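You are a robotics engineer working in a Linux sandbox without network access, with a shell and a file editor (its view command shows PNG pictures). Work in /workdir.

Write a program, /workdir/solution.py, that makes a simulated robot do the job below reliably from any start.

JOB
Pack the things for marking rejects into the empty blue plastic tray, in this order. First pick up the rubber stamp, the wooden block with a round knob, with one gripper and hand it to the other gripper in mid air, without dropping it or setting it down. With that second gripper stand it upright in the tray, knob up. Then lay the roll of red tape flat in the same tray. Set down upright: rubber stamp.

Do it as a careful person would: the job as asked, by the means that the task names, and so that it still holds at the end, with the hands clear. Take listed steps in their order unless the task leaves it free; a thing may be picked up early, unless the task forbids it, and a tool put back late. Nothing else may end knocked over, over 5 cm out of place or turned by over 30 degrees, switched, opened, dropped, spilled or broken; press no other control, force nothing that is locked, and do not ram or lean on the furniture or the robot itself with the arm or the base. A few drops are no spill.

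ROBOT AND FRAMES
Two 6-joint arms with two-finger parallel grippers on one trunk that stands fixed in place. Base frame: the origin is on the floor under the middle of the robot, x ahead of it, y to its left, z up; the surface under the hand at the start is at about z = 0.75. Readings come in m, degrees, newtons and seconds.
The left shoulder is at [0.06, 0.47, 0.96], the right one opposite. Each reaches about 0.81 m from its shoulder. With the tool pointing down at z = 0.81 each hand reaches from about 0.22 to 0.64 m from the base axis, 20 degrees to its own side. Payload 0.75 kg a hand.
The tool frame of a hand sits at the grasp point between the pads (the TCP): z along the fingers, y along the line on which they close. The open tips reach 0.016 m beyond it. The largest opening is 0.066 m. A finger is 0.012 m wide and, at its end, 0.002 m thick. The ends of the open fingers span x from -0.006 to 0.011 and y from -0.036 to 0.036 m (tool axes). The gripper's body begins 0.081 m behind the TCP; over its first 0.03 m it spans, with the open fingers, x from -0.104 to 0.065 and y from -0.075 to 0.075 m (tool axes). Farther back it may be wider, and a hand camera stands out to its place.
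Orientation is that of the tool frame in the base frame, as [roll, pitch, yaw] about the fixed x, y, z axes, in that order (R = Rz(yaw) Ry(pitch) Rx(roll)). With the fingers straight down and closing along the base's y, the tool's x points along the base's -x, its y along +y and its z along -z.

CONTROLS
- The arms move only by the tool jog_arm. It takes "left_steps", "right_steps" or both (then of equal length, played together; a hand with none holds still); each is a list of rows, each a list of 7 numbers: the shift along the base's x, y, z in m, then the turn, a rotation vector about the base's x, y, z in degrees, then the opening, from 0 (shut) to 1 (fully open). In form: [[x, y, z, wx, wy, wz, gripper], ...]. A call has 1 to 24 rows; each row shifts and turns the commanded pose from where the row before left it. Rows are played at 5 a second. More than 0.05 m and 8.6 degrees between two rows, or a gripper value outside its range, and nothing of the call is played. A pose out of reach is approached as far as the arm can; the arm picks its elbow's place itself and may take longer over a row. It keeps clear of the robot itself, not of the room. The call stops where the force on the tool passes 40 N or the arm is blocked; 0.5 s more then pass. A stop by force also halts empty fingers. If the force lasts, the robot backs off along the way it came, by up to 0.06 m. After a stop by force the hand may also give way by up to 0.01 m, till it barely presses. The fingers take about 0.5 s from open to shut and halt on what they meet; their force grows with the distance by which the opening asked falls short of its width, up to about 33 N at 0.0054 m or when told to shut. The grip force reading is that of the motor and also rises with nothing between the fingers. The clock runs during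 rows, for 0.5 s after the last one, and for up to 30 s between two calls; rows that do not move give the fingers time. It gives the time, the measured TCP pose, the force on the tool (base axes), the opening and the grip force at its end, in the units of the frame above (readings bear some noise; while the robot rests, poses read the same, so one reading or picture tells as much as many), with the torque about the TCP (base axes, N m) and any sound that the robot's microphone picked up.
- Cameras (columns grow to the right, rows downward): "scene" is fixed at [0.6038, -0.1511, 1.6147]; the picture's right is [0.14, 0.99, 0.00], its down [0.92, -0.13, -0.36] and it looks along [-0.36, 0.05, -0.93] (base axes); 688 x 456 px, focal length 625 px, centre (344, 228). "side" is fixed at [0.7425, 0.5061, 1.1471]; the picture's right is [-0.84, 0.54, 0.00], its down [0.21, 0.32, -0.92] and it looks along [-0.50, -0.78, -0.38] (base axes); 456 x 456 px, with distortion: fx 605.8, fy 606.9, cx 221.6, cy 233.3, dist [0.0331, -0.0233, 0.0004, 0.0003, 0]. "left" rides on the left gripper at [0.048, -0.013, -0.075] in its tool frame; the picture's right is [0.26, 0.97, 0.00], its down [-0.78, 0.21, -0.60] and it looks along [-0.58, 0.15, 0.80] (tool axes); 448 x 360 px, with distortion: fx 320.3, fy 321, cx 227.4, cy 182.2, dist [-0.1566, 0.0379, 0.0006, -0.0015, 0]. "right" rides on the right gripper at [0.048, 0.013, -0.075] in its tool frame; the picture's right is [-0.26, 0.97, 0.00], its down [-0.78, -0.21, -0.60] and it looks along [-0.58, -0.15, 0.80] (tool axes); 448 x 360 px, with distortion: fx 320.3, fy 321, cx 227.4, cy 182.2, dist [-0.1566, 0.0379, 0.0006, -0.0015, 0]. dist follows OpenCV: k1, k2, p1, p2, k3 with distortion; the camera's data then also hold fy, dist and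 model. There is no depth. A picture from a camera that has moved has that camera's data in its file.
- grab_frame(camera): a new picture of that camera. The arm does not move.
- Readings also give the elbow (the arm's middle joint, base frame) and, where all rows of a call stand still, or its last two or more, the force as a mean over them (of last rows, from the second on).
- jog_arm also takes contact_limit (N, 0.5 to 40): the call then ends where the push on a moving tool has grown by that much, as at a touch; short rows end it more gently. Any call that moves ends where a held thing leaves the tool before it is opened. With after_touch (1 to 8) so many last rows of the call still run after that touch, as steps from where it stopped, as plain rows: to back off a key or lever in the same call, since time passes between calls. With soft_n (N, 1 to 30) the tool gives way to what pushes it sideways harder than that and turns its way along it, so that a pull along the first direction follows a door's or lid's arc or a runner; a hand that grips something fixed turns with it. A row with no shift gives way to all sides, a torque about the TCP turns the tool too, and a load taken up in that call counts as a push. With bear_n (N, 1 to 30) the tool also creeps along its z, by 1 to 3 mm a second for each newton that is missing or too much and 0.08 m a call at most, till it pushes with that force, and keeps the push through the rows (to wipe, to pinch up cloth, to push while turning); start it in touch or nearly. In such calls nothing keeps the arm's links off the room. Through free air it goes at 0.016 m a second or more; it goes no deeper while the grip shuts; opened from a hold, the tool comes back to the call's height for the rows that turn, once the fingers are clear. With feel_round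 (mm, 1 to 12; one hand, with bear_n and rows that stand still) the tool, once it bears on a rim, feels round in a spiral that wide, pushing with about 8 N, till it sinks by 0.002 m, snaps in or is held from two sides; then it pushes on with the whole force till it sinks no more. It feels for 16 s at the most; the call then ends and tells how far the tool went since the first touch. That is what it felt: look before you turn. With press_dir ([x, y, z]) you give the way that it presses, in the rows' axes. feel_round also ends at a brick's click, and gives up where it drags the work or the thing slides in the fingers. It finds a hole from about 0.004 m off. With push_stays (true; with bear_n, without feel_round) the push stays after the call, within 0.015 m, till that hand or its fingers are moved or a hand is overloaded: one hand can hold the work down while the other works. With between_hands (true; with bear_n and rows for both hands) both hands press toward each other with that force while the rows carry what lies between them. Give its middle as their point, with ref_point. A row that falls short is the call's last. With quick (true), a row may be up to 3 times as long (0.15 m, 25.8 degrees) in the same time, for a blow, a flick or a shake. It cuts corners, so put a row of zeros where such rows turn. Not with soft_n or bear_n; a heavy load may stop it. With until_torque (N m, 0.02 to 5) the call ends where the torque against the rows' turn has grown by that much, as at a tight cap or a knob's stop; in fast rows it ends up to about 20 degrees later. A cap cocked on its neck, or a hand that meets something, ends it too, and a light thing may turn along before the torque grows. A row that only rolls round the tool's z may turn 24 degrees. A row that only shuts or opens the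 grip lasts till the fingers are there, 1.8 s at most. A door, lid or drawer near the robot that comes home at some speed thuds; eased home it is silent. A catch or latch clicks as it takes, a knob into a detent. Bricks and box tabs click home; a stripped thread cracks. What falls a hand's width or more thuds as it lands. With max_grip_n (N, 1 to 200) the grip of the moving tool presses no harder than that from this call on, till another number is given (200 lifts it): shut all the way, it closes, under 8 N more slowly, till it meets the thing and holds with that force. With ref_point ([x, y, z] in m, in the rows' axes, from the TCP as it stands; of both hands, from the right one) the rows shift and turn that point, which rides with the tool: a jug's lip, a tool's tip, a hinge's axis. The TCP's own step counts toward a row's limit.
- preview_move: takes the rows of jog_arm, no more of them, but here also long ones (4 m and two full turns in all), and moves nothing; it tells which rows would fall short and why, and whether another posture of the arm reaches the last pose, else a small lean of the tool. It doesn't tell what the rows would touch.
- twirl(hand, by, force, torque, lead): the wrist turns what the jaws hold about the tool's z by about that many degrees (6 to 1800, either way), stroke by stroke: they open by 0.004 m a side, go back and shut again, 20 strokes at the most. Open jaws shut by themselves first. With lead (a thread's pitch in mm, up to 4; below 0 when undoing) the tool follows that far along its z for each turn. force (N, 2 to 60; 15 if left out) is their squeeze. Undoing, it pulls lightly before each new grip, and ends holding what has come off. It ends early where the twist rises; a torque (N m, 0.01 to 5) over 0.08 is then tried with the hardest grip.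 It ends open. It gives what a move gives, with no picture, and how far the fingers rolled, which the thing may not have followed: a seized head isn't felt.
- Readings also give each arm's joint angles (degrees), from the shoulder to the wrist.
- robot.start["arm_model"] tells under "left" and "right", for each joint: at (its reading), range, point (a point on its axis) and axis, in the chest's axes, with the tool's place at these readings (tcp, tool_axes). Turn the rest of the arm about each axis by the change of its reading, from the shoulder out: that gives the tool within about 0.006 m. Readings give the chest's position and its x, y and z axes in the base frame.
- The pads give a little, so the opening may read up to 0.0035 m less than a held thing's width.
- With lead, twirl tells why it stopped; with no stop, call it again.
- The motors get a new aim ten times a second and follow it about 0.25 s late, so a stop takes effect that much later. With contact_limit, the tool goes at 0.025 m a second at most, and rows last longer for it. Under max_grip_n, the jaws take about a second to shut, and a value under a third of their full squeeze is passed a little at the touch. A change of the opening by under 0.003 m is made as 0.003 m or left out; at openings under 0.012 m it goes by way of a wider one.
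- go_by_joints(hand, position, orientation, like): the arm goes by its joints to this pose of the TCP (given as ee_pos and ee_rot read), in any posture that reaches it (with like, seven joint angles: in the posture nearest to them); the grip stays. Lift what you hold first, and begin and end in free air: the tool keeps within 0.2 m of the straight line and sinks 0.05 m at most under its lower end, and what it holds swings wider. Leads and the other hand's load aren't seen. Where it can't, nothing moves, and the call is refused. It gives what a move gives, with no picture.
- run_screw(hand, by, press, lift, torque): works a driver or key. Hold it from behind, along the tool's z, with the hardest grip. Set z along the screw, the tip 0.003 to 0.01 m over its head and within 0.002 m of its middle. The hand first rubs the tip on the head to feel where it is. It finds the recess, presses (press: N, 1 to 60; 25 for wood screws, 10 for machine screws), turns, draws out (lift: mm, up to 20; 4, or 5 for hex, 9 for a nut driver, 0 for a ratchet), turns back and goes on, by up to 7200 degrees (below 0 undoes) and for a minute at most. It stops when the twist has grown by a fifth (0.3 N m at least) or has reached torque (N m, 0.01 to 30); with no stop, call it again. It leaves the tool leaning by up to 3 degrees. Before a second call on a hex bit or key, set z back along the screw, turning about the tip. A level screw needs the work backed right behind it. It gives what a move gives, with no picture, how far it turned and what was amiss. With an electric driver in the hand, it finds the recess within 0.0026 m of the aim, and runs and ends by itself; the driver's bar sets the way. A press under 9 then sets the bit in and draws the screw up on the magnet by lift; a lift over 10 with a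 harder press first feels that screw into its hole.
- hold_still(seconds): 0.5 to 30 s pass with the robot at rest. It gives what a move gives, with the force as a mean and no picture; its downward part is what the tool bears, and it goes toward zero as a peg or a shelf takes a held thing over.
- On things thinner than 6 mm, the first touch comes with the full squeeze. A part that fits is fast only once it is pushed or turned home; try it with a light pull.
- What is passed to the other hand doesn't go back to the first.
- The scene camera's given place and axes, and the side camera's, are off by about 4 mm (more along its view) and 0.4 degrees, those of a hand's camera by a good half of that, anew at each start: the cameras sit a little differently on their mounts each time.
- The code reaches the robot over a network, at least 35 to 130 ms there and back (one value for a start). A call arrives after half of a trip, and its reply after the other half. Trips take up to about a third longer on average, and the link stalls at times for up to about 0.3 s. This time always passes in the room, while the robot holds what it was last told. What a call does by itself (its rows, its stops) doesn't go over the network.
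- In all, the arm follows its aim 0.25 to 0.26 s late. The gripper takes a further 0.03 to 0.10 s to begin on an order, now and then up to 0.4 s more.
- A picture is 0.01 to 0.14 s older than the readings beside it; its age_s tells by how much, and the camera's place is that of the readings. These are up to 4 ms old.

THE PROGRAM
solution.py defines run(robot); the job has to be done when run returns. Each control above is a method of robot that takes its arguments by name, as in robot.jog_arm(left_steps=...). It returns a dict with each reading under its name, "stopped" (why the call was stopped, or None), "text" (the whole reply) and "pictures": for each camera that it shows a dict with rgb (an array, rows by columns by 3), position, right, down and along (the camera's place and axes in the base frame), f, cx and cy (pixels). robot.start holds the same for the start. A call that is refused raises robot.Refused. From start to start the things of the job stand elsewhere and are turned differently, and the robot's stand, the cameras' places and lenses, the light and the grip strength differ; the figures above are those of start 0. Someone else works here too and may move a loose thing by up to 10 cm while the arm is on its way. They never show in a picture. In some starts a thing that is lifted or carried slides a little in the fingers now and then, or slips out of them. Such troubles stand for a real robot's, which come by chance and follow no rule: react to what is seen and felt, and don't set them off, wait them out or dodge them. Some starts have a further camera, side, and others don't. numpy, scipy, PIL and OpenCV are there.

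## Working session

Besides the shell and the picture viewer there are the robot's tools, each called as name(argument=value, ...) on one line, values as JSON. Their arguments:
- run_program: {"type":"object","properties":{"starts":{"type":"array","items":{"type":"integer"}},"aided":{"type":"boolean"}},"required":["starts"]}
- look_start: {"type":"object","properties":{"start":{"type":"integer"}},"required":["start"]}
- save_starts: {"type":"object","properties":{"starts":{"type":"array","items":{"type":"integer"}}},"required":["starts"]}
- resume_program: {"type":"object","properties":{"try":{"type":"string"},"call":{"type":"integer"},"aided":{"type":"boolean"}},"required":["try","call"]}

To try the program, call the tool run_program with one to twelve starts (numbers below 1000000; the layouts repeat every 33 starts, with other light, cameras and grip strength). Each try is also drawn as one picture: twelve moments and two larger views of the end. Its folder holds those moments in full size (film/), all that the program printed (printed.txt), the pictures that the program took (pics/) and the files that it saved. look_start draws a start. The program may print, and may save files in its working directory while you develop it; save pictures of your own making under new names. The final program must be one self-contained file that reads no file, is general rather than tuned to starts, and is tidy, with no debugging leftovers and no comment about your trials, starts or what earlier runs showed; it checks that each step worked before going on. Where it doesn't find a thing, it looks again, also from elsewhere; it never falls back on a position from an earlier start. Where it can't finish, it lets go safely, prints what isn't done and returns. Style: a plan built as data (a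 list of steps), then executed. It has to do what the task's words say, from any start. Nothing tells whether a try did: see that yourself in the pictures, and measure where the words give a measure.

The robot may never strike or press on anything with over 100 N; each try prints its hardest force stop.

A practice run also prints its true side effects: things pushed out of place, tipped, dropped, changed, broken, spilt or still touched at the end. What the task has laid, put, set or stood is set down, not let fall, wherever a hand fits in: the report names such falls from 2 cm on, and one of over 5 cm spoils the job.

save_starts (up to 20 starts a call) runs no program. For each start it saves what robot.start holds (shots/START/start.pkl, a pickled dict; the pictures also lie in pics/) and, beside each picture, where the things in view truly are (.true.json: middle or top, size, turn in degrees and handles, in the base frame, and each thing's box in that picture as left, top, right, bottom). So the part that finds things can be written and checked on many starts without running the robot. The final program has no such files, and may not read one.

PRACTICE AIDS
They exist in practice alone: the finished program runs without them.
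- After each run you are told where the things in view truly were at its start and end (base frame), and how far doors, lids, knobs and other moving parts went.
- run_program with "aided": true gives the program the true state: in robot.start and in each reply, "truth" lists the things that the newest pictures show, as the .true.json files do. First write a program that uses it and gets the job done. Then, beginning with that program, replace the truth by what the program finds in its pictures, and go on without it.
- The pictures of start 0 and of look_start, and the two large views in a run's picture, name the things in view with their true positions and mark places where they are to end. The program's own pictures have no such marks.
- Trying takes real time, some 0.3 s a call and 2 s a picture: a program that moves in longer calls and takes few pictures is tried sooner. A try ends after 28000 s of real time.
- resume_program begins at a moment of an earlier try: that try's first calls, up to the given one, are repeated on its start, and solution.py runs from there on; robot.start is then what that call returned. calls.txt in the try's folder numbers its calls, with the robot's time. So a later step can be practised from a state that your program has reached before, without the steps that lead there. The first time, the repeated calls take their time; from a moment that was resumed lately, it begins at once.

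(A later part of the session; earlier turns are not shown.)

```bash
cd /workdir; cat src/c_vision.py
```

```text
# ---------------------------------------------------------------- vision

WIDE_SEARCH, NARROW_SEARCH = (7, 7, 5, 5, 4, 3, 2, 2), (3, 2, 2, 2)


def balanced(rgb):
    """The picture without its colour cast, which its nearly grey parts tell."""
    pixels, gain = rgb[::4, ::4].reshape(-1, 3), np.ones(3, np.float32)
    for tint in (0.3, 0.15, 0.1):
        top = (pixels * gain).max(1)
        greys = pixels[(np.ptp(pixels * gain, axis=1) < tint * top) & (top > 0.12) & (top < 0.85)]
        if len(greys) > 100:
            gain = np.clip(1 / np.median(greys / greys.mean(1, keepdims=True), axis=0), 0.86, 1.17)
    return np.minimum(rgb * gain, 1)


class View:
    """An undistorted picture with its camera."""

    BORDER = 32

    def __init__(self, picture):
        rgb = balanced(np.asarray(picture["rgb"], np.float32) / 255)
        self.position = np.asarray(picture["position"], float)
        self.axes = np.array([picture["right"], picture["down"], picture["along"]], float)
        self.focal = picture["f"]
        self.centre = np.array([picture["cx"], picture["cy"]]) + self.BORDER
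        self.size = np.array(rgb.shape[1::-1]) + 2 * self.BORDER
        lens = np.array([[self.focal, 0, picture["cx"]],
                         [0, picture.get("fy", self.focal), picture["cy"]], [0, 0, 1]])
        pinhole = np.array([[self.focal, 0, self.centre[0]],
                            [0, self.focal, self.centre[1]], [0, 0, 1]])
        maps = cv2.initUndistortRectifyMap(lens, np.asarray(picture.get("dist", np.zeros(5)), float),
                                           None, pinhole, tuple(map(int, self.size)), cv2.CV_32FC1)
        inside = cv2.remap(np.ones(rgb.shape[:2], np.float32), *maps, cv2.INTER_LINEAR) > 0.99
        self.rgb = cv2.GaussianBlur(
            cv2.remap(rgb, *maps, cv2.INTER_LINEAR, borderMode=cv2.BORDER_REPLICATE), (0, 0), 0.8)
        hue, sat, val = cv2.split(cv2.cvtColor(self.rgb, cv2.COLOR_RGB2HSV))
        self.hsv = ((hue + 60) % 360 - 60, sat, val)
        self.inside = inside.astype(np.float32)
        self.known = np.float32(self.inside * (1 - robot_grey(*self.hsv)))
        self.contrast = self.rgb @ np.float32([[1, 0.5, 0.12], [-1, 0.5, 0.12], [0, -1, 0.12]])
        self.masks = {}

    def mask(self, colour):
        if colour not in self.masks:
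            self.masks[colour] = np.float32(colour(*self.hsv) * self.inside)
        return self.masks[colour]

    def depth(self, points):
        return (points - self.position) @ self.axes[2]

    def project(self, points):
        local = (points - self.position) @ self.axes.T
        return self.focal * local[..., :2] / np.maximum(local[..., 2:], 0.01) + self.centre

    def ray(self, pixel):
        return np.append((pixel - self.centre) / self.focal, 1) @ self.axes

    def sample(self, image, pixels):
        columns, rows = np.clip(np.round(pixels).astype(int), 0, self.size - 1).T
        return image[rows, columns]

    def on_level(self, image, z):
        """Where the rays through the image's set pixels meet this height."""
        rows, columns = np.nonzero(image)
        slopes = (np.column_stack([columns, rows]) - self.centre) / self.focal
        rays = slopes @ self.axes[:2] + self.axes[2]
        return self.position + rays * ((z - self.position[2]) / np.minimum(rays[:, 2:], -0.05))

    def outline(self, points):
        """Those corners of a convex part that make up its outline in the picture."""
        return points[cv2.convexHull(np.float32(self.project(points)), returnPoints=False)[:, 0]]


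@dataclass
class Sighting:
    """A thing's pose, how well colours and edges bear it out, and the share of it in sight."""
    pose: np.ndarray
    colour: float = 0.0
    edges: float = 0.0
    shown: float = 0.0

    @property
    def merit(self):
        return self.colour + 2 * self.edges

    def beats(self, colour, edges):
        return self.colour > colour and self.edges > edges


def outlines(view, thing, where):
    """The corner points in space of each part's outline and of the hole, with the thing inside."""
    loops = [view.outline(apply(where, part)) for part in thing.parts]
    return loops if thing.hole is None else loops + [view.outline(apply(where, thing.hole))[::-1]]


def silhouette(view, thing, loops, corner, size, cell=1):
    image = np.zeros(size[::-1], np.uint8)
    for index, loop in enumerate(loops):
        polygon = np.round((view.project(loop) / cell - corner) * 16).astype(np.int32)
        cv2.fillConvexPoly(image, polygon, int(index < len(thing.parts)), shift=4)
    return image


def window(image, corner, size, cell):
    """A cut-out of the image, counted in cells of so many pixels."""
    return cv2.warpAffine(image, np.float32([[1 / cell, 0, -corner[0]], [0, 1 / cell, -corner[1]]]),
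                          tuple(map(int, size)), flags=cv2.INTER_NEAREST)


def match(view, thing, where, reach, on_level=False):
    """Slide the thing's silhouette over the picture by up to reach and score its colours."""
    middle = apply(where, thing.middle)
    depth = view.depth(middle)
    if depth < 0.04:
        return Sighting(where)
    loops = outlines(view, thing, where)
    pixels = np.clip(view.project(np.vstack(loops)), -view.size / 2, 1.5 * view.size)
    cell = max(1, int(np.ptp(pixels, axis=0).max() / 45))
    band = int(np.clip(7 * MM * view.focal / depth / cell, 3, 6))
    slide = int(reach * view.focal / depth / cell)
    corner = np.floor(pixels.min(0) / cell).astype(int) - band
    size = np.ceil(pixels.max(0) / cell).astype(int) + band - corner
    colour = window(view.mask(thing.colour), corner - slide, size + 2 * slide, cell)
    body = silhouette(view, thing, loops, corner, size, cell)
    around = cv2.dilate(body, cv2.getStructuringElement(cv2.MORPH_ELLIPSE, (2 * band + 1,) * 2)) - body
    if colour.sum() <= 0.1 * body.sum() or not around.any():
        return Sighting(where)
    known = np.maximum(window(view.known, corner - slide, size + 2 * slide, cell), colour)

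    def share(image, region):
        return cv2.matchTemplate(image, np.float32(region / region.sum()), cv2.TM_CCORR)

    shown = share(known, body)
    score = (1.1 * share(colour, body) / (shown + 0.1)
             - 0.8 * share(colour, around) / (share(known, around) + 0.1))
    row, column = np.unravel_index(np.argmax(score), score.shape)
    ray = view.ray(view.project(middle) + cell * np.array([column - slide, row - slide]))
    if on_level:
        depth = (middle[2] - view.position[2]) / min(ray[2], -0.05)
    return Sighting(shifted(where, view.position + depth * ray - middle),
                    colour=float(score[row, column]), shown=float(shown[row, column]))


def contour(view, thing, where):
    """Points in space along the silhouette's border, and their outward normals in the picture."""
    loops = outlines(view, thing, where)
    spacing = np.clip(view.focal * 1.2 * MM / view.depth(apply(where, thing.middle)), 1.5, 4)
    points, normals = [], []
    for loop in loops:
        sides = np.roll(loop, -1, 0) - loop
        steps = view.project(loop + sides) - view.project(loop)
        lengths = np.linalg.norm(steps, axis=1) + 1e-9
        ends = np.cumsum(lengths)
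        along = np.arange(spacing / 2, ends[-1], max(spacing, ends[-1] / 600))
        side = np.searchsorted(ends, along)
        points.append(loop[side] + sides[side] * (1 - (ends[side] - along) / lengths[side])[:, None])
        normals.append(steps[side, ::-1] * (1, -1) / lengths[side, None])
    points, normals = np.vstack(points), np.vstack(normals)
    body = silhouette(view, thing, loops, np.zeros(2), view.size)
    free = view.sample(body, view.project(points) + 2 * normals) == 0
    return points[free], normals[free]


def edge_offsets(view, thing, pixels, normals, reach):
    """How far along each normal the thing's colour ends, how clearly, and whether that shows."""
    steps = np.arange(-reach - 5, reach + 6)
    grid = np.float32(pixels[:, None] + steps[None, :, None] * normals[:, None])
    contrast, colour, known, inside = (
        cv2.remap(image, grid[..., 0], grid[..., 1], cv2.INTER_LINEAR)
        for image in (view.contrast, view.mask(thing.colour), view.known, view.inside))

    def mean(profile, offsets):
        return np.mean([profile[:, 5 + k:len(steps) - 5 + k] for k in offsets], axis=0)

    jump = np.linalg.norm(mean(contrast, (1, 2)) - mean(contrast, (-1, -2)), axis=2)
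    merit = (jump * mean(colour, (-2, -3, -4)) * (1 - 0.75 * mean(colour, (3, 4, 5)))
             * (mean(inside, (-5, 5)) > 0.99) * np.exp(-0.5 * (steps[5:-5] / reach) ** 2))
    rows = np.arange(len(pixels))
    best = np.clip(merit.argmax(1), 1, 2 * reach - 1)
    before, peak, after = (jump[rows, best + k] for k in (-1, 0, 1))
    fraction = np.clip((after - before) / np.maximum(4 * peak - 2 * (before + after), 1e-6), -1, 1)
    weight = np.clip(merit[rows, best] / 0.08, 0, 1) * (0.4 + 0.6 * mean(known, (3, 4, 5))[rows, best])
    shows = np.maximum(known, colour)[:, reach + 2] > 0.5
    return best - reach + fraction, weight, shows


def fit(view, thing, where, prior, doubt, reaches):
    """Fit the outline to the picture's edges; doubt is the prior's spread (3 x m, 3 x degrees)."""
    stiffness = np.diag(1 / np.asarray(doubt, float) ** 2)
    edges = 0.0
    scale = np.clip(view.focal / view.depth(apply(where, thing.middle)) * MM, 0.8, 2.5)
    for reach in reaches:
        reach = max(3, int(reach * scale))
        middle = apply(where, thing.middle)
        points, normals = contour(view, thing, where)
        if len(points) < 20:
            return Sighting(where)
        offset, weight, shows = edge_offsets(view, thing, view.project(points), normals, reach)
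        local = (points - view.position) @ view.axes.T
        slope = np.column_stack([normals, -np.sum(normals * local[:, :2], 1) / local[:, 2]])
        slope = slope * view.focal / np.maximum(local[:, 2:], 0.01) @ view.axes
        jacobian = np.hstack([slope, np.radians(np.cross(points - middle, slope))])
        pull = np.append(apply(prior, thing.middle) - middle, turn_between(where, prior))
        change = np.zeros(6)
        for _ in range(5):
            misfit = offset - jacobian @ change
            trust = 0.1 * weight / (1 + (misfit / max(1, reach / 4)) ** 2)
            change = np.linalg.solve(jacobian.T * trust @ jacobian + stiffness,
                                     jacobian.T * trust @ offset + stiffness @ pull)
        where = pose(middle + change[:3], turn(change[3:])) @ shifted(where, -middle)
        edges = np.sum((np.abs(misfit) < 1 + scale / 2) & (weight > 0.2) & shows) / (shows.sum() + 10)
    scored = match(view, thing, where, 0)
    return Sighting(where, scored.colour, float(edges), scored.shown)


def best_fit(view, thing, guesses, reach, doubt, on_level=False, mat=None):
    """The pose within reach of one of the guesses, and on the mat if one is given, that fits best."""
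    matches = [(match(view, thing, guess, reach, on_level), guess) for guess in guesses]
    likely = sorted(((found, guess) for found, guess in matches
                     if found.colour > 0.2 and (mat is None or inland(mat, found.pose[:3, 3]) > -15 * MM)),
                    key=lambda pair: -pair[0].colour)
    return max((fit(view, thing, found.pose, guess, doubt, WIDE_SEARCH) for found, guess in likely[:8]),
               key=lambda found: found.merit, default=Sighting(pose()))


def preferred(sighting, rival):
    """The first sighting, unless its rival is clearly better."""
    return rival if rival.merit > sighting.merit + 0.15 else sighting


def sight(view, thing, expected, reach, doubt, rivals=(), on_level=False):
    """The thing where it is expected, else within reach of that pose, else of a rival pose."""
    unmoved = fit(view, thing, expected, expected, doubt, NARROW_SEARCH)
    near, other = (best_fit(view, thing, guesses, reach, doubt, on_level) for guesses in ([expected], rivals))
    return preferred(unmoved, preferred(near, other))


def erode(image, width):
    return cv2.erode(image, np.ones((width, width), np.uint8))


def mat_outline(view):
    """The outline of the bench's mat, as far as this picture shows it."""
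    points = view.on_level(erode(np.uint8(view.mask(teal) > 0.5), 7), BENCH_Z)
    return cv2.convexHull(np.float32(points[:, :2])) if len(points) else np.zeros((3, 1, 2), np.float32)


def inland(outline, point):
    """How far a point lies within an outline."""
    return cv2.pointPolygonTest(outline, (float(point[0]), float(point[1])), True)


def search_bench(view, thing, last=None):
    """Look for a thing at rest where it was last, and anywhere on the working part of the bench."""
    tile, doubt = 0.1, (0.1, 0.1, 0.02, 0.01, 0.01, 20)
    coloured = view.on_level(view.mask(thing.colour) > 0.5, BENCH_Z + thing.middle[2])[:, :2]
    guesses = [shifted(rest, (*centre, BENCH_Z))
               for centre in product(np.arange(0.3, 0.75, tile), np.arange(-0.4, 0.25, tile))
               if np.sum(np.abs(coloured - centre).max(1) < 0.7 * tile) > 60
               for rest in thing.rests]
    found = best_fit(view, thing, guesses, 0.7 * tile, doubt, True, mat_outline(view))
    if last is not None:
        found = preferred(fit(view, thing, last, last, doubt, NARROW_SEARCH), found)
    rest = min(thing.rests, key=lambda rest: twist(rest, found.pose))
    ray = apply(found.pose, thing.middle) - view.position
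    found.pose = shifted(found.pose, ray * (BENCH_Z + rest[2, 3] - found.pose[2, 3]) / ray[2])
    return found


class Bench:
    """The bench's top as a picture shows it: its outline, places on it and the clutter among them."""

    def __init__(self, view, places):
        self.outline = mat_outline(view)
        bare = np.uint8(np.maximum(view.mask(teal), view.mask(white)) > 0.5)
        for thing, where in places.items():
            loops = outlines(view, thing, where)[:len(thing.parts)]
            bare |= 1 - erode(1 - silhouette(view, thing, loops, np.zeros(2), view.size), 13)
        cluttered = erode(np.uint8(view.inside) & (1 - bare), 5)
        self.spots = np.array([(x, y, BENCH_Z) for x in np.arange(0.2, 0.75, 0.012)
                               for y in np.arange(-0.45, 0.25, 0.012) if inland(self.outline, (x, y)) > 0])
        covered = view.sample(cluttered, view.project(self.spots + CLUTTER_HEIGHT / 2 * UP)) > 0
        self.clutter = self.spots[covered] + CLUTTER_HEIGHT * UP


def floor_marks(view, tray):
    """Places on the tray's floor where something dark lies, such as a cord."""
    points = apply(tray, MM * np.array(list(product(range(-92, 93, 2), range(-62, 63, 2), [6]))))
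    inside, _, sat, val = (view.sample(image, view.project(points)) for image in (view.inside, *view.hsv))
    dark = (val < 0.45 * np.median(val)) & (sat < 0.5) & (inside > 0)
    return points[dark][::max(1, dark.sum() // 60)]
```

```bash
cd /workdir; cat src/d_body.py src/e_grasps.py
```

```text
# ---------------------------------------------------------------- the robot's body and reach

FULL_OPENING = 66 * MM


def skin(parts, spacing):
    """Points spread over the faces of convex parts."""
    points = []
    for part in parts:
        for a, b, c in part[ConvexHull(part).simplices]:
            count = int(max(map(np.linalg.norm, (a - b, b - c, c - a))) / spacing) + 2
            s, t = np.meshgrid(*[np.linspace(0, 1, count)] * 2)
            keep = s + t <= 1.001
            points.append(a + np.outer(s[keep], b - a) + np.outer(t[keep], c - a))
    points = np.vstack(points)
    return points[np.unique(np.round(points / spacing), axis=0, return_index=True)[1]]


class Solid:
    """Convex parts that can tell how far points are from them."""

    def __init__(self, parts, spacing):
        self.corners = np.vstack(parts)
        self.points = skin(parts, spacing)
        faces = [np.unique(ConvexHull(part).equations.round(5), axis=0) for part in parts]
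        self.faces = np.vstack(faces)
        self.firsts = np.cumsum([0] + [len(planes) for planes in faces[:-1]])

    def clearance(self, where, points):
        if not len(points):
            return 1.0
        heights = apply(inverse(where), points) @ self.faces[:, :3].T + self.faces[:, 3]
        return np.maximum.reduceat(heights, self.firsts, axis=1).min()

    def height(self, where):
        return apply(where, self.corners)[:, 2].min() - BENCH_Z


def finger(side, opening):
    """One finger, as sections (z, x from, x to, y from, y to) in mm in the tool frame."""
    sections = [(16, -3, 8, 0, 2), (0, -8, 11, 0, 7), (-40, -25, 20, 2, 22), (-60, -32, 30, 4, 24),
                (-81, -24, 24, 4, 24)]
    return np.array([(x * MM, side * (y * MM + opening / 2), z * MM) for z, x0, x1, y0, y1 in sections
                     for x, y in product((x0, x1), (y0, y1))])


HOUSING_PARTS = [
    box((-28, 28), (-75, 75), (-115, -81)),
    box((-32, 32), (-35, 35), (-225, -115)),
    box((28, 65), (-23, 23), (-95, -72)),
    box((-104, -28), (-23, 23), (-135, -92)),
]
HOUSING = Solid(HOUSING_PARTS, 12 * MM)


@lru_cache(maxsize=None)
def gripper(opening):
    return Solid(HOUSING_PARTS + [finger(-1, opening), finger(1, opening)], 7 * MM)


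@lru_cache(maxsize=None)
def solid(thing):
    """The room that a thing takes up, whichever of its ends points forward."""
    if thing is TRAY:
        walls = [box((-100, 100), (y - 1.5, y + 1.5), (0, 30)) for y in (-68.5, 68.5)]
        return Solid(walls + [box((x - 1.5, x + 1.5), (-70, 70), (0, 30)) for x in (-98.5, 98.5)], 7 * MM)
    turned = [part * (-1, -1, 1) for part in thing.parts]
    return Solid(thing.parts + turned, (12 if thing is BOTTLE else 7) * MM)


def shortfall(value, least, ample):
    """Cost of a margin: nothing when it is ample, 1 at the least that will do, steep below that."""
    lack = max(0.0, (ample - value) / (ample - least))
    return lack ** 2 + (10 * lack if lack > 1 else 0)


class ArmModel:
    """Where an arm's elbow and wrist are for a tool pose, and how near its limits it is then."""

    def __init__(self, model, chest):
        points = np.asarray(model["point"], float) + chest
        self.shoulder, elbow, wrist = points[[1, 3, 5]]
        self.upper = np.linalg.norm(elbow - self.shoulder)
        self.fore = np.linalg.norm(wrist - elbow)
        self.hand = np.linalg.norm(np.asarray(model["tcp"]) + chest - wrist)
        self.most_pitch = angle_between(elbow - self.shoulder, UP) + model["range"][1][1] - model["at"][1]

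    def joints(self, tool):
        wrist = backed(tool, self.hand)[:3, 3]
        span = wrist - self.shoulder
        length = np.linalg.norm(span)
        hinge = np.cross(UP, span) / np.linalg.norm(span[:2])
        cosine = (self.upper ** 2 + length ** 2 - self.fore ** 2) / (2 * self.upper * length)
        cosine = min(cosine, 1.0)
        raised = cosine * span + np.sqrt(1 - cosine ** 2) * np.cross(span, hinge)
        return self.shoulder + self.upper * raised / length, wrist, hinge

    def pitch(self, tool):
        """The upper arm's angle from the vertical."""
        elbow, _, hinge = self.joints(tool)
        return np.degrees(np.arctan2(np.cross(hinge, UP) @ (elbow - self.shoulder), elbow[2] - self.shoulder[2]))

    def spare_reach(self, tool):
        return self.upper + self.fore - np.linalg.norm(backed(tool, self.hand)[:3, 3] - self.shoulder)

    def strain(self, tool):
        """Cost of a pose for being near full stretch, a straight wrist or a joint's end."""
        elbow, wrist, hinge = self.joints(tool)
        bend_axis = np.cross(wrist - elbow, tool[:3, 2])
        bend = angle_between(wrist - elbow, tool[:3, 2])
        return (shortfall(self.spare_reach(tool), 15 * MM, 70 * MM)
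                + shortfall(self.most_pitch - angle_between(elbow - self.shoulder, UP), 3, 10)
                + shortfall(bend, 10, 25) + shortfall(126 - bend, 5, 15)
                + shortfall(175 - angle_between(hinge, bend_axis), 30, 60)
                + shortfall(175 - angle_between(bend_axis, tool[:3, 1]), 15, 40))

    def clearance(self, tool, opening, points):
        """Distance of the gripper and the forearm from the points."""
        if not len(points):
            return 1.0
        elbow, wrist, _ = self.joints(tool)
        share = np.clip((points - elbow) @ (wrist - elbow) / self.fore ** 2, 0, 1)
        forearm = np.linalg.norm(points - elbow - np.outer(share, wrist - elbow), axis=1).min() - 40 * MM
        return min(forearm, gripper(opening).clearance(tool, points))


# ---------------------------------------------------------------- choosing grasps and places

TRAY_FLOOR = 2 * MM
TRAY_INSIDE = MM * np.array([97.0, 67.0])
TAPE_RADIUS = 31 * MM
TAPE_WALL = 23.5 * MM
BLOCK_OPENING = 56 * MM
RELEASE = {STAMP: 44 * MM, TAPE: 34 * MM}
HOLDING = {STAMP: (22 * MM, 34 * MM), TAPE: (10 * MM, 21 * MM)}
TILTS = {STAMP: range(-24, 25, 8), TAPE: range(-32, 17, 8)}
NO_POINTS = np.zeros((0, 3))
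HALF_TURN = pose(axes=turn(UP * 180))
TOO_COSTLY = 60


def knob_grasp(heading, lean):
    """The tool on the knob, in the stamp's frame."""
    return backed(pointing(KNOB, heading, lean), 1 * MM)


def block_grasp(lean=40):
    """The tool astride the block's forward end, leaning away from the knob."""
    return pointing(MM * np.array([28, 0, 19]), 180, lean)


def wall_grasp(heading, lean, side):
    """The tool on the roll's wall, with one finger in the hole and the other outside."""
    tool = pointing((0, 0, 0), 0, lean)
    fingertip = apply(tool, MM * np.array([2.5, 0, 16]))
    aim = np.array([0.1 * MM * lean, side * TAPE_WALL, 7 * MM])
    return pose(axes=turn(UP * heading)) @ shifted(tool, aim - fingertip)


def cheapest(options):
    """The (cost, choice) pair of least cost."""
    return min(options, key=lambda option: option[0], default=(np.inf, None))


def best_few(options, count):
    return sorted(options, key=lambda option: option[0])[:count]


def hands_apart(giver, taker):
    """Clearance between the two grippers while the taker closes in and the giver lets go."""
    stages = [(31 * MM, backed(taker, 15 * MM), BLOCK_OPENING), (31 * MM, taker, BLOCK_OPENING),
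              (31 * MM, taker, 30 * MM), (RELEASE[STAMP], taker, 30 * MM)]
    return min(gripper(opening).clearance(tool, apply(giver, gripper(giver_opening).points))
               for giver_opening, tool, opening in stages)


def choose_block_end(giver):
    """The giver's pose on the stamp, seen from the block's end that leaves the taker most room."""
    return cheapest((shortfall(hands_apart(turned, block_grasp()), 3 * MM, 14 * MM), turned)
                    for turned in (giver, HALF_TURN @ giver))


@lru_cache(maxsize=None)
def handover_cost(heading, lean):
    return choose_block_end(knob_grasp(heading, lean))[0]


def hand_cost(arm, tool, opening, tall, low):
    """Cost of a tool pose: the arm's strain and its nearness to tall things and to low ones."""
    return (arm.strain(tool) + shortfall(arm.clearance(tool, opening, tall), 10 * MM, 40 * MM)
            + shortfall(gripper(opening).clearance(tool, low), 3 * MM, 15 * MM)
            + shortfall(HOUSING.height(tool), CLUTTER_HEIGHT, CLUTTER_HEIGHT + 20 * MM))


def approach_opening(thing, where):
    return FULL_OPENING if thing is STAMP and upright(where) else RELEASE[thing]


def knob_grasps(stamp):
    """Grasps on the knob, each with a cost for how well it suits a handover."""
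    if upright(stamp):
        for heading, lean in product(range(0, 360, 10), (45, 50, 55, 60)):
            off_length = abs((heading + 90) % 180 - 90)
            yield (handover_cost(off_length, lean) + 0.3 * (off_length / 90) ** 2 + 0.006 * abs(lean - 55),
                   knob_grasp(heading, lean))
        return
    for heading, lean, roll in product(range(0, 360, 15), range(50, 131, 10), (pose(), HALF_TURN)):
        grasp = knob_grasp(heading, lean) @ roll
        for back in (3, 6, 9):
            if gripper(RELEASE[STAMP]).height(stamp @ backed(grasp, back * MM)) > 2.5 * MM:
                yield choose_block_end(grasp)[0] + (back / 9) ** 2, backed(grasp, back * MM)
                break


def choose_knob_grasp(arm, stamp, tall, low, onward):
    """The grasp on the knob that suits the pick and, by the onward cost, what follows it."""
    opening = approach_opening(STAMP, stamp)
    options = [(cost + hand_cost(arm, stamp @ grasp, opening, tall, low)
                + 0.5 * hand_cost(arm, backed(stamp @ grasp, 70 * MM), FULL_OPENING, tall, low), grasp)
               for cost, grasp in knob_grasps(stamp) if arm.strain(stamp @ grasp) < TOO_COSTLY]
    return cheapest((cost + onward(grasp), grasp)
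                    for cost, grasp in best_few(options, 1 if upright(stamp) else 10))


def choose_meeting(giver, taker, grasp, bench, tall):
    """The pose over the bench at which the stamp, in this grasp of the giver, is offered."""
    def tools(stamp):
        return (giver, stamp @ grasp), (taker, stamp @ block_grasp())

    def strain(stamp):
        return (sum(arm.strain(tool) for arm, tool in tools(stamp))
                + 0.5 * shortfall(taker.spare_reach(stamp @ block_grasp()), 45 * MM, 100 * MM)
                + 1.5 * np.log1p((angle_between(stamp[:3, 2], UP) / 40) ** 2)
                + shortfall(inland(bench.outline, stamp[:3, 3]), 20 * MM, 100 * MM))

    def crowding(stamp):
        return sum(0.5 * arm.strain(backed(tool, 60 * MM))
                   + shortfall(HOUSING.height(tool), 60 * MM, 90 * MM)
                   + sum(shortfall(arm.clearance(backed(tool, back), BLOCK_OPENING, tall), 30 * MM, 70 * MM)
                         for back in (0, 60 * MM))
                   for arm, tool in tools(stamp))

    def best_of(height, turns):
        stamps = [pose((x, y, BENCH_Z + height), axes)
                  for x, y, axes in product(np.arange(0.36, 0.5, 0.04), np.arange(-0.16, 0, 0.04), turns)]
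        return cheapest((cost + crowding(stamp), stamp)
                        for cost, stamp in best_few(((strain(stamp), stamp) for stamp in stamps), 150))

    cost, stamp = best_of(75 * MM, [turn((0, tilt, 0)) @ turn(UP * yaw)
                                    for yaw, tilt in product(range(40, 141, 10), (0, -12, -24))])
    if cost < 3:
        return cost, stamp
    return cheapest([(cost, stamp), best_of(120 * MM, [turn(UP * yaw) @ turn((roll, 0, 0)) for yaw, roll in
                                                      product(range(40, 141, 20), range(-120, 121, 20))])])


def wall_margins(tray, points):
    return (TRAY_INSIDE - np.abs(apply(inverse(tray), points)[:, :2])).min(1)


def level_distances(spots, points):
    """For each spot, how far the nearest of the points is, seen from above."""
    if not len(points):
        return np.ones(len(spots))
    return np.linalg.norm(spots[:, None, :2] - points[None, :, :2], axis=2).min(1)


def footprint(thing, where):
    points = solid(thing).points
    return apply(where, points[points[:, 2] < 4 * MM])


def place_options(arm, thing, grasp, tray, taken, tall):
    """For each free spot in the tray, the best pose for the thing there, with its cost."""
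    walls = apply(tray, solid(TRAY).points)
    toward = heading_of(tray[:3, 3] - arm.shoulder) - heading_of(grasp[:3, 1]) + 90
    stances = []
    for tilt in TILTS[thing]:
        stance = pose(axes=turn(tilt * grasp[:3, 1]))
        lowest = min(0, apply(stance, thing.parts[0])[:, 2].min())
        stances.append((3 * (tilt / min(TILTS[thing])) ** 2, shifted(stance, -lowest * UP)))

    def crowding(tool):
        return (shortfall(gripper(RELEASE[thing]).clearance(tool, walls), 2 * MM, 15 * MM)
                + shortfall(arm.clearance(tool, RELEASE[thing], tall), 8 * MM, 35 * MM))

    options = []
    for x, y in product(range(-60, 61, 12), range(-30, 31, 12)):
        ways = []
        for swing in range(-45, 46, 15):
            level = pose(apply(tray, (x * MM, y * MM, TRAY_FLOOR)), turn(UP * (toward + swing)))
            foot = footprint(thing, level)
            margin = min(wall_margins(tray, foot).min(), level_distances(foot, taken).min())
            if margin > 4 * MM:
                cost = shortfall(margin, 6 * MM, 26 * MM) + 0.1 * (swing / 45) ** 2
                ways += [(cost + tilted + arm.strain(level @ stance @ grasp), level @ stance)
                         for tilted, stance in stances]
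        if ways:
            options.append(cheapest((cost + crowding(where @ grasp), where)
                                    for cost, where in best_few(ways, 5)))
    return options


def leave_room_for_tape(arm, options, tray, taken, tall):
    """The stamp's options, each with the added cost of then laying the tape beside it."""
    layings = best_few(((cost, tape, tape @ grasp)
                        for grasp in (wall_grasp(0, 25, side) for side in (-1, 1))
                        for cost, tape in place_options(arm, TAPE, grasp, tray, taken, tall)), 80)

    def laying_cost(stamp):
        points = apply(stamp, solid(STAMP).points)
        gaps = level_distances(np.array([tape[:3, 3] for _, tape, _ in layings]), points) - TAPE_RADIUS
        return min((cost + shortfall(free, 6 * MM, 24 * MM)
                    + shortfall(gripper(RELEASE[TAPE]).clearance(tool, points), 8 * MM, 35 * MM)
                    for (cost, _, tool), free in zip(layings, gaps) if free > 4 * MM), default=20)

    return [(cost + laying_cost(stamp), stamp) for cost, stamp in options] if layings else options


def choose_wall_grasp(arm, tape, tall, low, onward):
    """The most upright grasp on the roll that suits the pick and, by the onward cost, what follows it."""
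    opening, outward = RELEASE[TAPE], heading_of(tape[:3, 3] - arm.shoulder)
    options = []
    for lean, side in product((10, 17, 24, 31), (-1, 1)):
        placing = onward(wall_grasp(0, lean, side))
        for swing in range(-120, 121, 15):
            grasp = wall_grasp(outward + swing - heading_of(tape[:3, 0]), lean, side)
            if arm.strain(tape @ grasp) < TOO_COSTLY:
                cost = (hand_cost(arm, tape @ grasp, opening, tall, low)
                        + 0.5 * hand_cost(arm, backed(tape @ grasp, 80 * MM), opening, tall, low))
                options.append((cost + placing + (lean / 28) ** 4 + 0.2 * (swing / 90) ** 2, grasp))
    return cheapest(options)


def choose_free_spot(arm, thing, grasp, bench, taken, tall):
    """A pose for the thing on a bare part of the bench."""
    spots = [spot for spot, room in zip(bench.spots, level_distances(bench.spots, taken))
             if min(room, inland(bench.outline, spot)) > 45 * MM]
    ways = [flat(*spot[:2], heading_of(spot - arm.shoulder) - heading_of(grasp[:3, 1]) + 90 + swing)
            for spot in spots[::3] for swing in (-30, 0, 30)]
    return cheapest((hand_cost(arm, where @ grasp, RELEASE[thing], tall, taken), where)
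                    for _, where in best_few(((arm.strain(where @ grasp), where) for where in ways), 60))
```

```bash
cd /workdir; cat src/f_hand.py
```

```text
# ---------------------------------------------------------------- moving a hand

class Setback(Exception):
    """A step did not work."""


def expect(condition, complaint):
    if not condition:
        raise Setback(complaint)


class Hand:
    """One arm with its gripper, and the thing in it with its pose in the tool frame."""

    def __init__(self, robot, side, readings):
        self.robot, self.side, self.readings = robot, side, readings
        self.arm = ArmModel(readings["arm_model"][side], np.asarray(readings["chest position"]))
        self.asked_opening = FULL_OPENING
        self.sinking = True
        self.load = None
        self.held = pose()

    @property
    def tool(self):
        angles = self.readings[self.side + "_ee_rot"]
        return pose(self.readings[self.side + "_ee_pos"],
                    Rotation.from_euler("xyz", angles, degrees=True).as_matrix())

    @property
    def opening(self):
        return self.readings[self.side + "_opening"]

    @property
    def grasp(self):
        return inverse(self.held)

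    def feel_load(self):
        """Forget the load if the fingers have closed past it."""
        if self.load and self.opening < 0.6 * HOLDING[self.load][0]:
            self.load = None

    def play(self, steps):
        """Play steps of shift and turn. Near full stretch, friction alone can stop them early."""
        grip = min(1.0, self.asked_opening / FULL_OPENING)
        rows = [[float(value) for value in (*step, grip)] for step in steps]
        load, pitch = self.load, self.arm.pitch(self.tool)
        for first in range(0, len(rows), 24):
            self.readings.update(self.robot.jog_arm(**{self.side + "_steps": rows[first:first + 24]}))
            self.feel_load()
            expect(self.load is load, f"the {self.side} hand has lost its load")
            if reason := self.readings["stopped"]:
                expect(self.arm.spare_reach(self.tool) < 50 * MM, f"the {self.side} arm was {reason}")
                break
        if abs(self.arm.pitch(self.tool) - pitch) > 0.2:
            self.sinking = self.arm.pitch(self.tool) > pitch

    def jog(self, goal, speed):
        """One straight, eased move from the pose that is read to the goal."""
        way = np.append(goal[:3, 3] - self.tool[:3, 3], turn_between(self.tool, goal))
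        count = int(max(np.linalg.norm(way[:3]) / (0.2 * speed), np.linalg.norm(way[3:]) / 6)) + 1
        shares = np.array([0.35, 0.7] + [1] * (count - 2) + [0.7, 0.35] if count > 2 else [1] * count)
        self.play(np.outer(shares / shares.sum(), way))

    def take_up_slack(self):
        """Raise the command at the shoulder till the arm, which friction holds back, follows."""
        height, shoulder = self.tool[2, 3], self.arm.shoulder
        for share in (1.2, 0.5, 0.5, 0.5, 0.5, 0.5, 0.5):
            hinge = self.arm.joints(self.tool)[2]
            self.jog(pose(shoulder, turn(-share * hinge)) @ shifted(self.tool, -shoulder), 0.1)
            if self.tool[2, 3] > height + 1.5 * MM:
                break
        self.sinking = False

    def move(self, goal, speed, tolerance=12 * MM):
        """Go to the goal, and make up for the soft joints till the readings are within tolerance."""
        if self.sinking and self.arm.pitch(goal) < self.arm.pitch(self.tool) - 0.5:
            self.take_up_slack()
        misses = []
        for _ in range(6):
            self.jog(goal, speed)
            misses.append(gap(self.tool, goal))
            if misses[-1] < tolerance and twist(self.tool, goal) < 3:
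                return
            if len(misses) > 2 and misses[-3] - misses[-1] < 1 * MM:
                break
        expect(gap(self.tool, goal) < tolerance + 6 * MM and twist(self.tool, goal) < 5,
               f"the {self.side} arm fell short of its goal")

    def lower(self, lowest):
        """Sink in short steps, at most to this height; whether something bears the hand up."""
        heights = [self.tool[2, 3]]
        while heights[-1] > lowest:
            self.play([(0, 0, -1.5 * MM, 0, 0, 0)] * 2)
            heights.append(self.tool[2, 3])
            under_way = heights[0] - heights[-1] > 5 * MM
            patience = 3 if under_way else 10
            if len(heights) > patience and heights[-1 - patience] - heights[-1] < 2.5 * MM:
                self.play([(0, 0, 2.5 * MM, 0, 0, 0)] * 2)
                return True
        return False

    def grip(self, opening):
        if opening > 0:
            self.load = None
        if opening != self.asked_opening:
            self.asked_opening = opening
            self.play(np.zeros((3, 6)))

    def wait(self, seconds):
        self.readings.update(self.robot.hold_still(seconds=seconds))
        self.feel_load()
```

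```bash
cd /workdir; cat src/g_job.py
```

```text
# ---------------------------------------------------------------- the job

PARKED = {"left": pointing((0.30, 0.27, 1.05), -40, 15), "right": pointing((0.28, -0.33, 1.07), 30, 10)}
HUB = {"left": np.array([0.36, 0.10, 1.0]), "right": np.array([0.33, -0.17, 1.0])}
LOOKOUTS = {"left": [pointing((0.36, 0.08, 1.02), heading, 5) for heading in (-10, -55)],
            "right": [pointing((0.35, -0.20, 1.03), heading, 5) for heading in (0, 45, -35)]}
FREE, LADEN, NEAR = 0.13, 0.09, 0.05
FIRST_DOUBT = (20 * MM,) * 3 + (4,) * 3
LATER_DOUBT = (4 * MM,) * 3 + (1.5,) * 3
HELD_DOUBT = (4 * MM,) * 3 + (5,) * 3
DRIFT_DOUBT = (30 * MM, 30 * MM, 3 * MM, 2, 2, 2)
CLEAR_VIEW = {STAMP: (0.6, 0.5), TAPE: (0.6, 0.45), TRAY: (0.5, 0.55), BOTTLE: (0.33, 0.35)}
CLOSE_VIEW = {STAMP: (0.3, 0.35), TAPE: (0.5, 0.35)}
SPINS = yaws(180, 20)[1:]
SWIVELS = [pose(axes=turn((0, angle, 0))) for angle in (-40, -25, -12, 12, 25, 40)]
HOVER = 75 * MM


class Job:
    """What is known of the bench and of the work done, and the actions that the plan is made of."""

    def __init__(self, robot):
        self.robot = robot
        readings = dict(robot.start)
        self.hands = self.left, self.right = [Hand(robot, side, readings) for side in ("left", "right")]
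        self.places = {}
        self.bench = None
        self.marks = NO_POINTS
        self.surveyed = False
        self.handed_over = False
        self.packed = set()

    # ---- looking

    def view(self, camera):
        return View(self.robot.grab_frame(camera=camera)["pictures"][camera])

    def points(self, *things):
        return np.vstack([NO_POINTS] + [apply(self.places[thing], solid(thing).points)
                                        for thing in things if thing in self.places])

    def views_of_bench(self, scene, thing):
        """The scene's picture, then ever more from elsewhere. The side camera is too low for small things."""
        yield scene
        if thing is BOTTLE and "side" in self.robot.start["pictures"]:
            yield self.view("side")
        for hand in (self.right, self.left):
            for lookout in [] if hand.load else LOOKOUTS[hand.side]:
                self.travel(hand, lookout)
                yield self.view(hand.side)
            self.park(hand)

    def find(self, scene, thing):
        """Look for a thing on the bench till a picture shows it clearly; whether one did."""
        sightings = (search_bench(view, thing) for view in self.views_of_bench(scene, thing))
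        found = next((found for found in sightings if found.beats(*CLEAR_VIEW[thing])), None)
        if found:
            self.places[thing] = found.pose
        self.park(*self.hands)
        return found is not None

    def watch(self, *things):
        """Make sure that the things, as far as the arms leave them in sight, have not been moved."""
        scene = self.view("scene")
        for thing in things:
            found = search_bench(scene, thing, self.places[thing])
            if found.beats(*CLEAR_VIEW[thing]) and found.shown > 0.3:
                expect(displacement(thing, self.places[thing], found.pose) < 12 * MM,
                       f"the {thing.name} is not where it was")

    def check_load(self, hand, allowance=np.inf):
        """See how the load sits in the hand, and that it has not shifted by more than the allowance."""
        thing, held = hand.load, hand.held
        rivals = ([hand.tool @ swivel @ held for swivel in SWIVELS]
                  + [hand.tool @ held @ spin for spin in SPINS])
        found = sight(self.view(hand.side), thing, hand.tool @ held, 10 * MM, HELD_DOUBT, rivals)
        expect(found.beats(*CLOSE_VIEW[thing]), f"the {thing.name} is not seen in the {hand.side} hand")
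        hand.held = inverse(hand.tool) @ found.pose
        expect(displacement(thing, held, hand.held) < allowance,
               f"the {thing.name} has shifted in the {hand.side} hand")

    def measure_drift(self, hand):
        """How far the scene camera sees the load from where the arm's readings put it."""
        thing, hover = hand.load, hand.tool
        for lean in range(0, 50, 12):
            shown = shifted(hover @ pose(axes=turn((0, -lean, 0))), lean * 0.4 * MM * UP)
            if lean:
                expect(hand.arm.clearance(shown, RELEASE[thing], self.points(BOTTLE, STAMP)) > 15 * MM,
                       f"there is no room to show the {thing.name} to the scene camera")
                hand.move(shown, LADEN)
            read = hand.tool @ hand.held
            found = sight(self.view("scene"), thing, read, 40 * MM, DRIFT_DOUBT, on_level=True)
            if found.beats(0.5, 0.5) and found.shown > 0.25:
                return (apply(found.pose, thing.middle) - apply(read, thing.middle)) * (1, 1, 0)
        raise Setback(f"the scene camera does not see the {thing.name} in the {hand.side} hand")

    def in_tray(self, thing):
        """Whether the thing was last seen standing on its foot within the tray's walls."""
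        where = self.places[thing]
        return upright(where) and wall_margins(self.places[TRAY], footprint(thing, where)).min() > -4 * MM

    # ---- moving

    def travel(self, hand, goal):
        """Go to the goal by the route that keeps farthest from things and from the arm's limits."""
        start, obstacles = hand.tool, self.points(*self.places)

        def hazard(tool):
            room = hand.arm.clearance(tool, FULL_OPENING, obstacles)
            if hand.load:
                room = min(room, solid(hand.load).clearance(tool @ hand.held, obstacles))
            return shortfall(room, 10 * MM, 50 * MM) + 0.3 * hand.arm.strain(tool)

        def leg(a, b):
            length = gap(a, b) + 2 * MM * twist(a, b)
            shares = np.linspace(0, 1, int(length / 0.04) + 3)
            return length * (0.2 + np.mean([hazard(between(a, b, share)) for share in shares]))

        halfway = between(start, goal, 0.5)
        middles = (halfway[:3, 3], halfway[:3, 3] + 0.06 * UP, HUB[hand.side])
        stages = [[shifted(start, 0.06 * UP), backed(start, 0.06)],
                  [pose(middle, turn(righting * np.cross(halfway[:3, 2], -UP)) @ halfway[:3, :3])
                   for middle in middles for righting in (0, 20, 40)]
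                  + [pointing(middle, heading_of(middle - hand.arm.shoulder), lean)
                     for middle in middles for lean in (25, 45)],
                  [shifted(goal, 0.06 * UP), backed(goal, 0.06)], [goal]]
        routes = [(0.0, [start])]
        for stage in stages:
            routes += [cheapest((cost + leg(route[-1], via) + 0.005, route + [via]) for cost, route in routes)
                       for via in stage]
        for waypoint in routes[-1][1][1:]:
            hand.move(waypoint, LADEN if hand.load else FREE, 15 * MM)

    def park(self, *hands):
        for hand in hands:
            if gap(hand.tool, PARKED[hand.side]) > 30 * MM:
                self.travel(hand, PARKED[hand.side])

    def close_in(self, hand, thing, where, grasp, stages):
        """Step toward a grasp on a thing, sighting it anew before each stage; its last pose."""
        reach, doubt, spins = 50 * MM, FIRST_DOUBT, SPINS
        for distance in stages:
            found = sight(self.view(hand.side), thing, where, reach, doubt, [where @ spin for spin in spins])
            expect(found.beats(*CLOSE_VIEW[thing]) and gap(found.pose, where) < 1.2 * reach
                   and twist(found.pose, where) < 30, f"the {thing.name} is not where it was")
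            where, reach, doubt, spins = found.pose, 10 * MM, LATER_DOUBT, []
            goal = backed(where @ grasp, distance)
            if gap(hand.tool, goal) > 2.5 * MM:
                hand.move(goal, NEAR, 2.5 * MM)
        return where

    def take(self, hand, thing, where):
        """Shut the fingers on the thing at this pose."""
        held = inverse(hand.tool) @ where
        hand.grip(0)
        least, most = HOLDING[thing]
        expect(least < hand.opening < most, f"the {hand.side} hand missed the {thing.name}")
        hand.load, hand.held = thing, held

    def set_down(self, hand, where):
        """Lower the load to this pose, till what lies under it bears it."""
        thing, tool = hand.load, where @ hand.grasp
        hand.move(shifted(tool, 42 * MM * UP), NEAR, 3 * MM)
        hand.move(shifted(tool, 22 * MM * UP), NEAR, 7 * MM)
        touched = hand.lower(tool[2, 3] - 30 * MM)
        print("touch", touched, (hand.tool - tool)[:3, 3].round(4) * 1000)  # DEV
        expect(touched and hand.tool[2, 3] < tool[2, 3] + 15 * MM,
               f"the {thing.name} did not come down at the right height")

    def release(self, hand, away):
        """Open the fingers just clear of the load, draw the hand away in this direction and park it."""
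        hand.grip(RELEASE[hand.load])
        for distance in (20 * MM, 50 * MM):
            hand.move(shifted(hand.tool, distance * away), NEAR, 6 * MM)
        self.park(hand)

    # ---- the actions

    def survey(self):
        """With the arms out of the way, find what is not in a hand, and see what is in the tray."""
        self.park(*self.hands)
        scene = self.view("scene")
        self.find(scene, BOTTLE)
        for thing in (TRAY, STAMP, TAPE):
            self.places.pop(thing, None)
            if thing not in (self.left.load, self.right.load):
                expect(self.find(scene, thing), f"the {thing.name} is nowhere to be seen")
        self.marks = floor_marks(scene, self.places[TRAY])
        self.bench = Bench(scene, self.places)
        self.packed = {thing for thing in self.packed if self.in_tray(thing)}
        self.surveyed = True

    def choose_grasp(self, hand, thing):
        """The cost of the best grasp on a thing, counting what the hand has to do with it next."""
        others = [other for other in (STAMP, TAPE) if other is not thing]
        where, tray, tall = self.places[thing], self.places[TRAY], self.points(BOTTLE, *others)
        taken = np.vstack([self.marks, self.points(*others)])
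        low = np.vstack([self.bench.clutter, self.points(TRAY, *others)])

        def packing(grasp):
            return cheapest(place_options(hand.arm, thing, grasp, tray, taken, tall))[0]

        def handing(grasp):
            return choose_meeting(hand.arm, self.left.arm, choose_block_end(grasp)[1], self.bench, tall)[0]

        if thing is TAPE:
            return choose_wall_grasp(hand.arm, where, tall, low, packing)
        onward = handing if hand is self.right else packing
        return choose_knob_grasp(hand.arm, where, self.points(BOTTLE), low, onward)

    def pick(self, hand, thing):
        where = self.places[thing]
        cost, grasp = self.choose_grasp(hand, thing)
        print("cost", round(cost, 1))  # DEV
        expect(cost < TOO_COSTLY, f"the {thing.name} is out of the {hand.side} hand's reach")
        hand.grip(FULL_OPENING)
        self.travel(hand, backed(where @ grasp, 90 * MM))
        self.watch(thing)
        where = self.close_in(hand, thing, where, grasp, [50 * MM])
        hand.grip(approach_opening(thing, where))
        where = self.close_in(hand, thing, where, grasp, [25 * MM, 0, 0])
        self.take(hand, thing, where)
        del self.places[thing]
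        hand.move(shifted(hand.tool, 65 * MM * UP), NEAR)
        self.check_load(hand)

    def hand_over(self, giver, taker):
        """Offer the stamp in mid air by its knob, and shut the other hand on its block."""
        self.check_load(giver)
        _, grasp = choose_block_end(giver.grasp)
        giver.held = inverse(grasp)
        cost, meeting = choose_meeting(giver.arm, taker.arm, grasp, self.bench, self.points(BOTTLE))
        print("cost", round(cost, 1))  # DEV
        expect(cost < TOO_COSTLY, "there is no place for the hands to meet")
        self.travel(giver, meeting @ grasp)
        self.check_load(giver, 12 * MM)
        stamp = giver.tool @ giver.held
        taker.grip(BLOCK_OPENING)
        self.travel(taker, backed(stamp @ block_grasp(), 90 * MM))
        stamp = self.close_in(taker, STAMP, stamp, block_grasp(), [55 * MM, 25 * MM, 0, 0])
        self.take(taker, STAMP, stamp)
        self.handed_over = True
        self.release(giver, -giver.tool[:3, 2])

    def pack(self, hand, thing):
        """Set the hand's load down in the tray."""
        self.watch(TRAY, *self.packed)
        self.check_load(hand)
        tray, tall = self.places[TRAY], self.points(BOTTLE, STAMP)
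        taken = np.vstack([self.marks, self.points(STAMP, TAPE)])
        options = place_options(hand.arm, thing, hand.grasp, tray, taken, tall)
        if TAPE not in self.packed | {thing}:
            options = leave_room_for_tape(self.right.arm, options, tray, taken, tall)
        cost, where = cheapest(options)
        print("cost", round(cost, 1))  # DEV
        expect(cost < TOO_COSTLY, f"the {hand.side} hand reaches no free place in the tray")
        self.travel(hand, shifted(where @ hand.grasp, HOVER * UP))
        self.check_load(hand, 10 * MM)
        drift = self.measure_drift(hand)
        hand.move(shifted(where @ hand.grasp, HOVER * UP - drift), LADEN, 6 * MM)
        self.watch(TRAY, *self.packed)
        self.check_load(hand, 10 * MM)
        self.set_down(hand, shifted(where, -drift))
        self.watch(TRAY)
        self.places[thing] = where
        self.packed.add(thing)
        self.release(hand, UP)
        self.survey()
        print("spot", ((inverse(tray) @ where)[:2, 3] * 1000).round(), "miss", ((self.places[thing] - where)[:2, 3] * 1000).round(), "drift", (drift * 1000).round())  # DEV
        expect(thing in self.packed, f"the {thing.name} has not come to rest in the tray")

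    def withdraw(self):
        """Draw both hands away from whatever they were at, the empty ones first."""
        self.surveyed = False
        for hand in self.hands:
            hand.wait(0.5)
        for hand in self.hands:
            if not hand.load and gap(hand.tool, PARKED[hand.side]) > 30 * MM:
                hand.grip(max(hand.asked_opening, hand.opening + 12 * MM))
                hand.move(backed(hand.tool, 60 * MM), NEAR)
                self.park(hand)
        for hand in self.hands:
            if hand.load and hand.tool[2, 3] < BENCH_Z + HOVER:
                hand.move(shifted(hand.tool, HOVER * UP), NEAR)

    def let_go(self):
        """Put whatever is still held on a bare part of the bench, and clear the hands."""
        for hand in self.hands:
            if hand.load:
                taken = np.vstack([self.bench.clutter, self.points(*self.places)])
                _, where = choose_free_spot(hand.arm, hand.load, hand.grasp, self.bench, taken,
                                            self.points(BOTTLE))
                expect(where is not None, "there is no free place on the bench")
                self.travel(hand, shifted(where @ hand.grasp, HOVER * UP))
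                self.set_down(hand, where)
                self.places[hand.load] = where
                self.release(hand, UP)
        self.park(*self.hands)


# ---------------------------------------------------------------- the plan

MOST_SETBACKS = 5


@dataclass(eq=False)
class Step:
    """An action, and a test of whether what it is for holds at present."""
    title: str
    action: object
    arguments: tuple
    done: object
    setbacks: int = 0


def make_plan(job):
    left, right = job.hands
    return [
        Step("find the things on the bench", job.survey, (), lambda: job.surveyed),
        Step("pick up the stamp with the right hand", job.pick, (right, STAMP),
             lambda: right.load is STAMP or job.handed_over),
        Step("hand the stamp to the left hand", job.hand_over, (right, left), lambda: job.handed_over),
        Step("have the stamp in the left hand", job.pick, (left, STAMP),
             lambda: left.load is STAMP or STAMP in job.packed),
        Step("stand the stamp in the tray", job.pack, (left, STAMP), lambda: STAMP in job.packed),
        Step("pick up the tape", job.pick, (right, TAPE), lambda: right.load is TAPE or TAPE in job.packed),
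        Step("lay the tape in the tray", job.pack, (right, TAPE), lambda: TAPE in job.packed),
    ]


def attempt(robot, action, *arguments):
    """Whether the action ran through."""
    try:
        action(*arguments)
    except (Setback, robot.Refused) as setback:
        print(f"  setback: {setback}")
        return False
    return True


def run(robot):
    """Always do the first step of the plan that does not hold yet, so that lost work is done again."""
    job = Job(robot)
    plan = make_plan(job)
    while left_to_do := [step for step in plan if not step.done()]:
        step = left_to_do[0]
        if step.setbacks == MOST_SETBACKS:
            attempt(robot, job.let_go)
            print("Not done: " + "; ".join(step.title for step in left_to_do))
            return
        print(step.title)
        if not attempt(robot, step.action, *step.arguments):
            step.setbacks += 1
            attempt(robot, job.withdraw)
    print("Done: the stamp stands in the tray and the tape lies beside it.")
```

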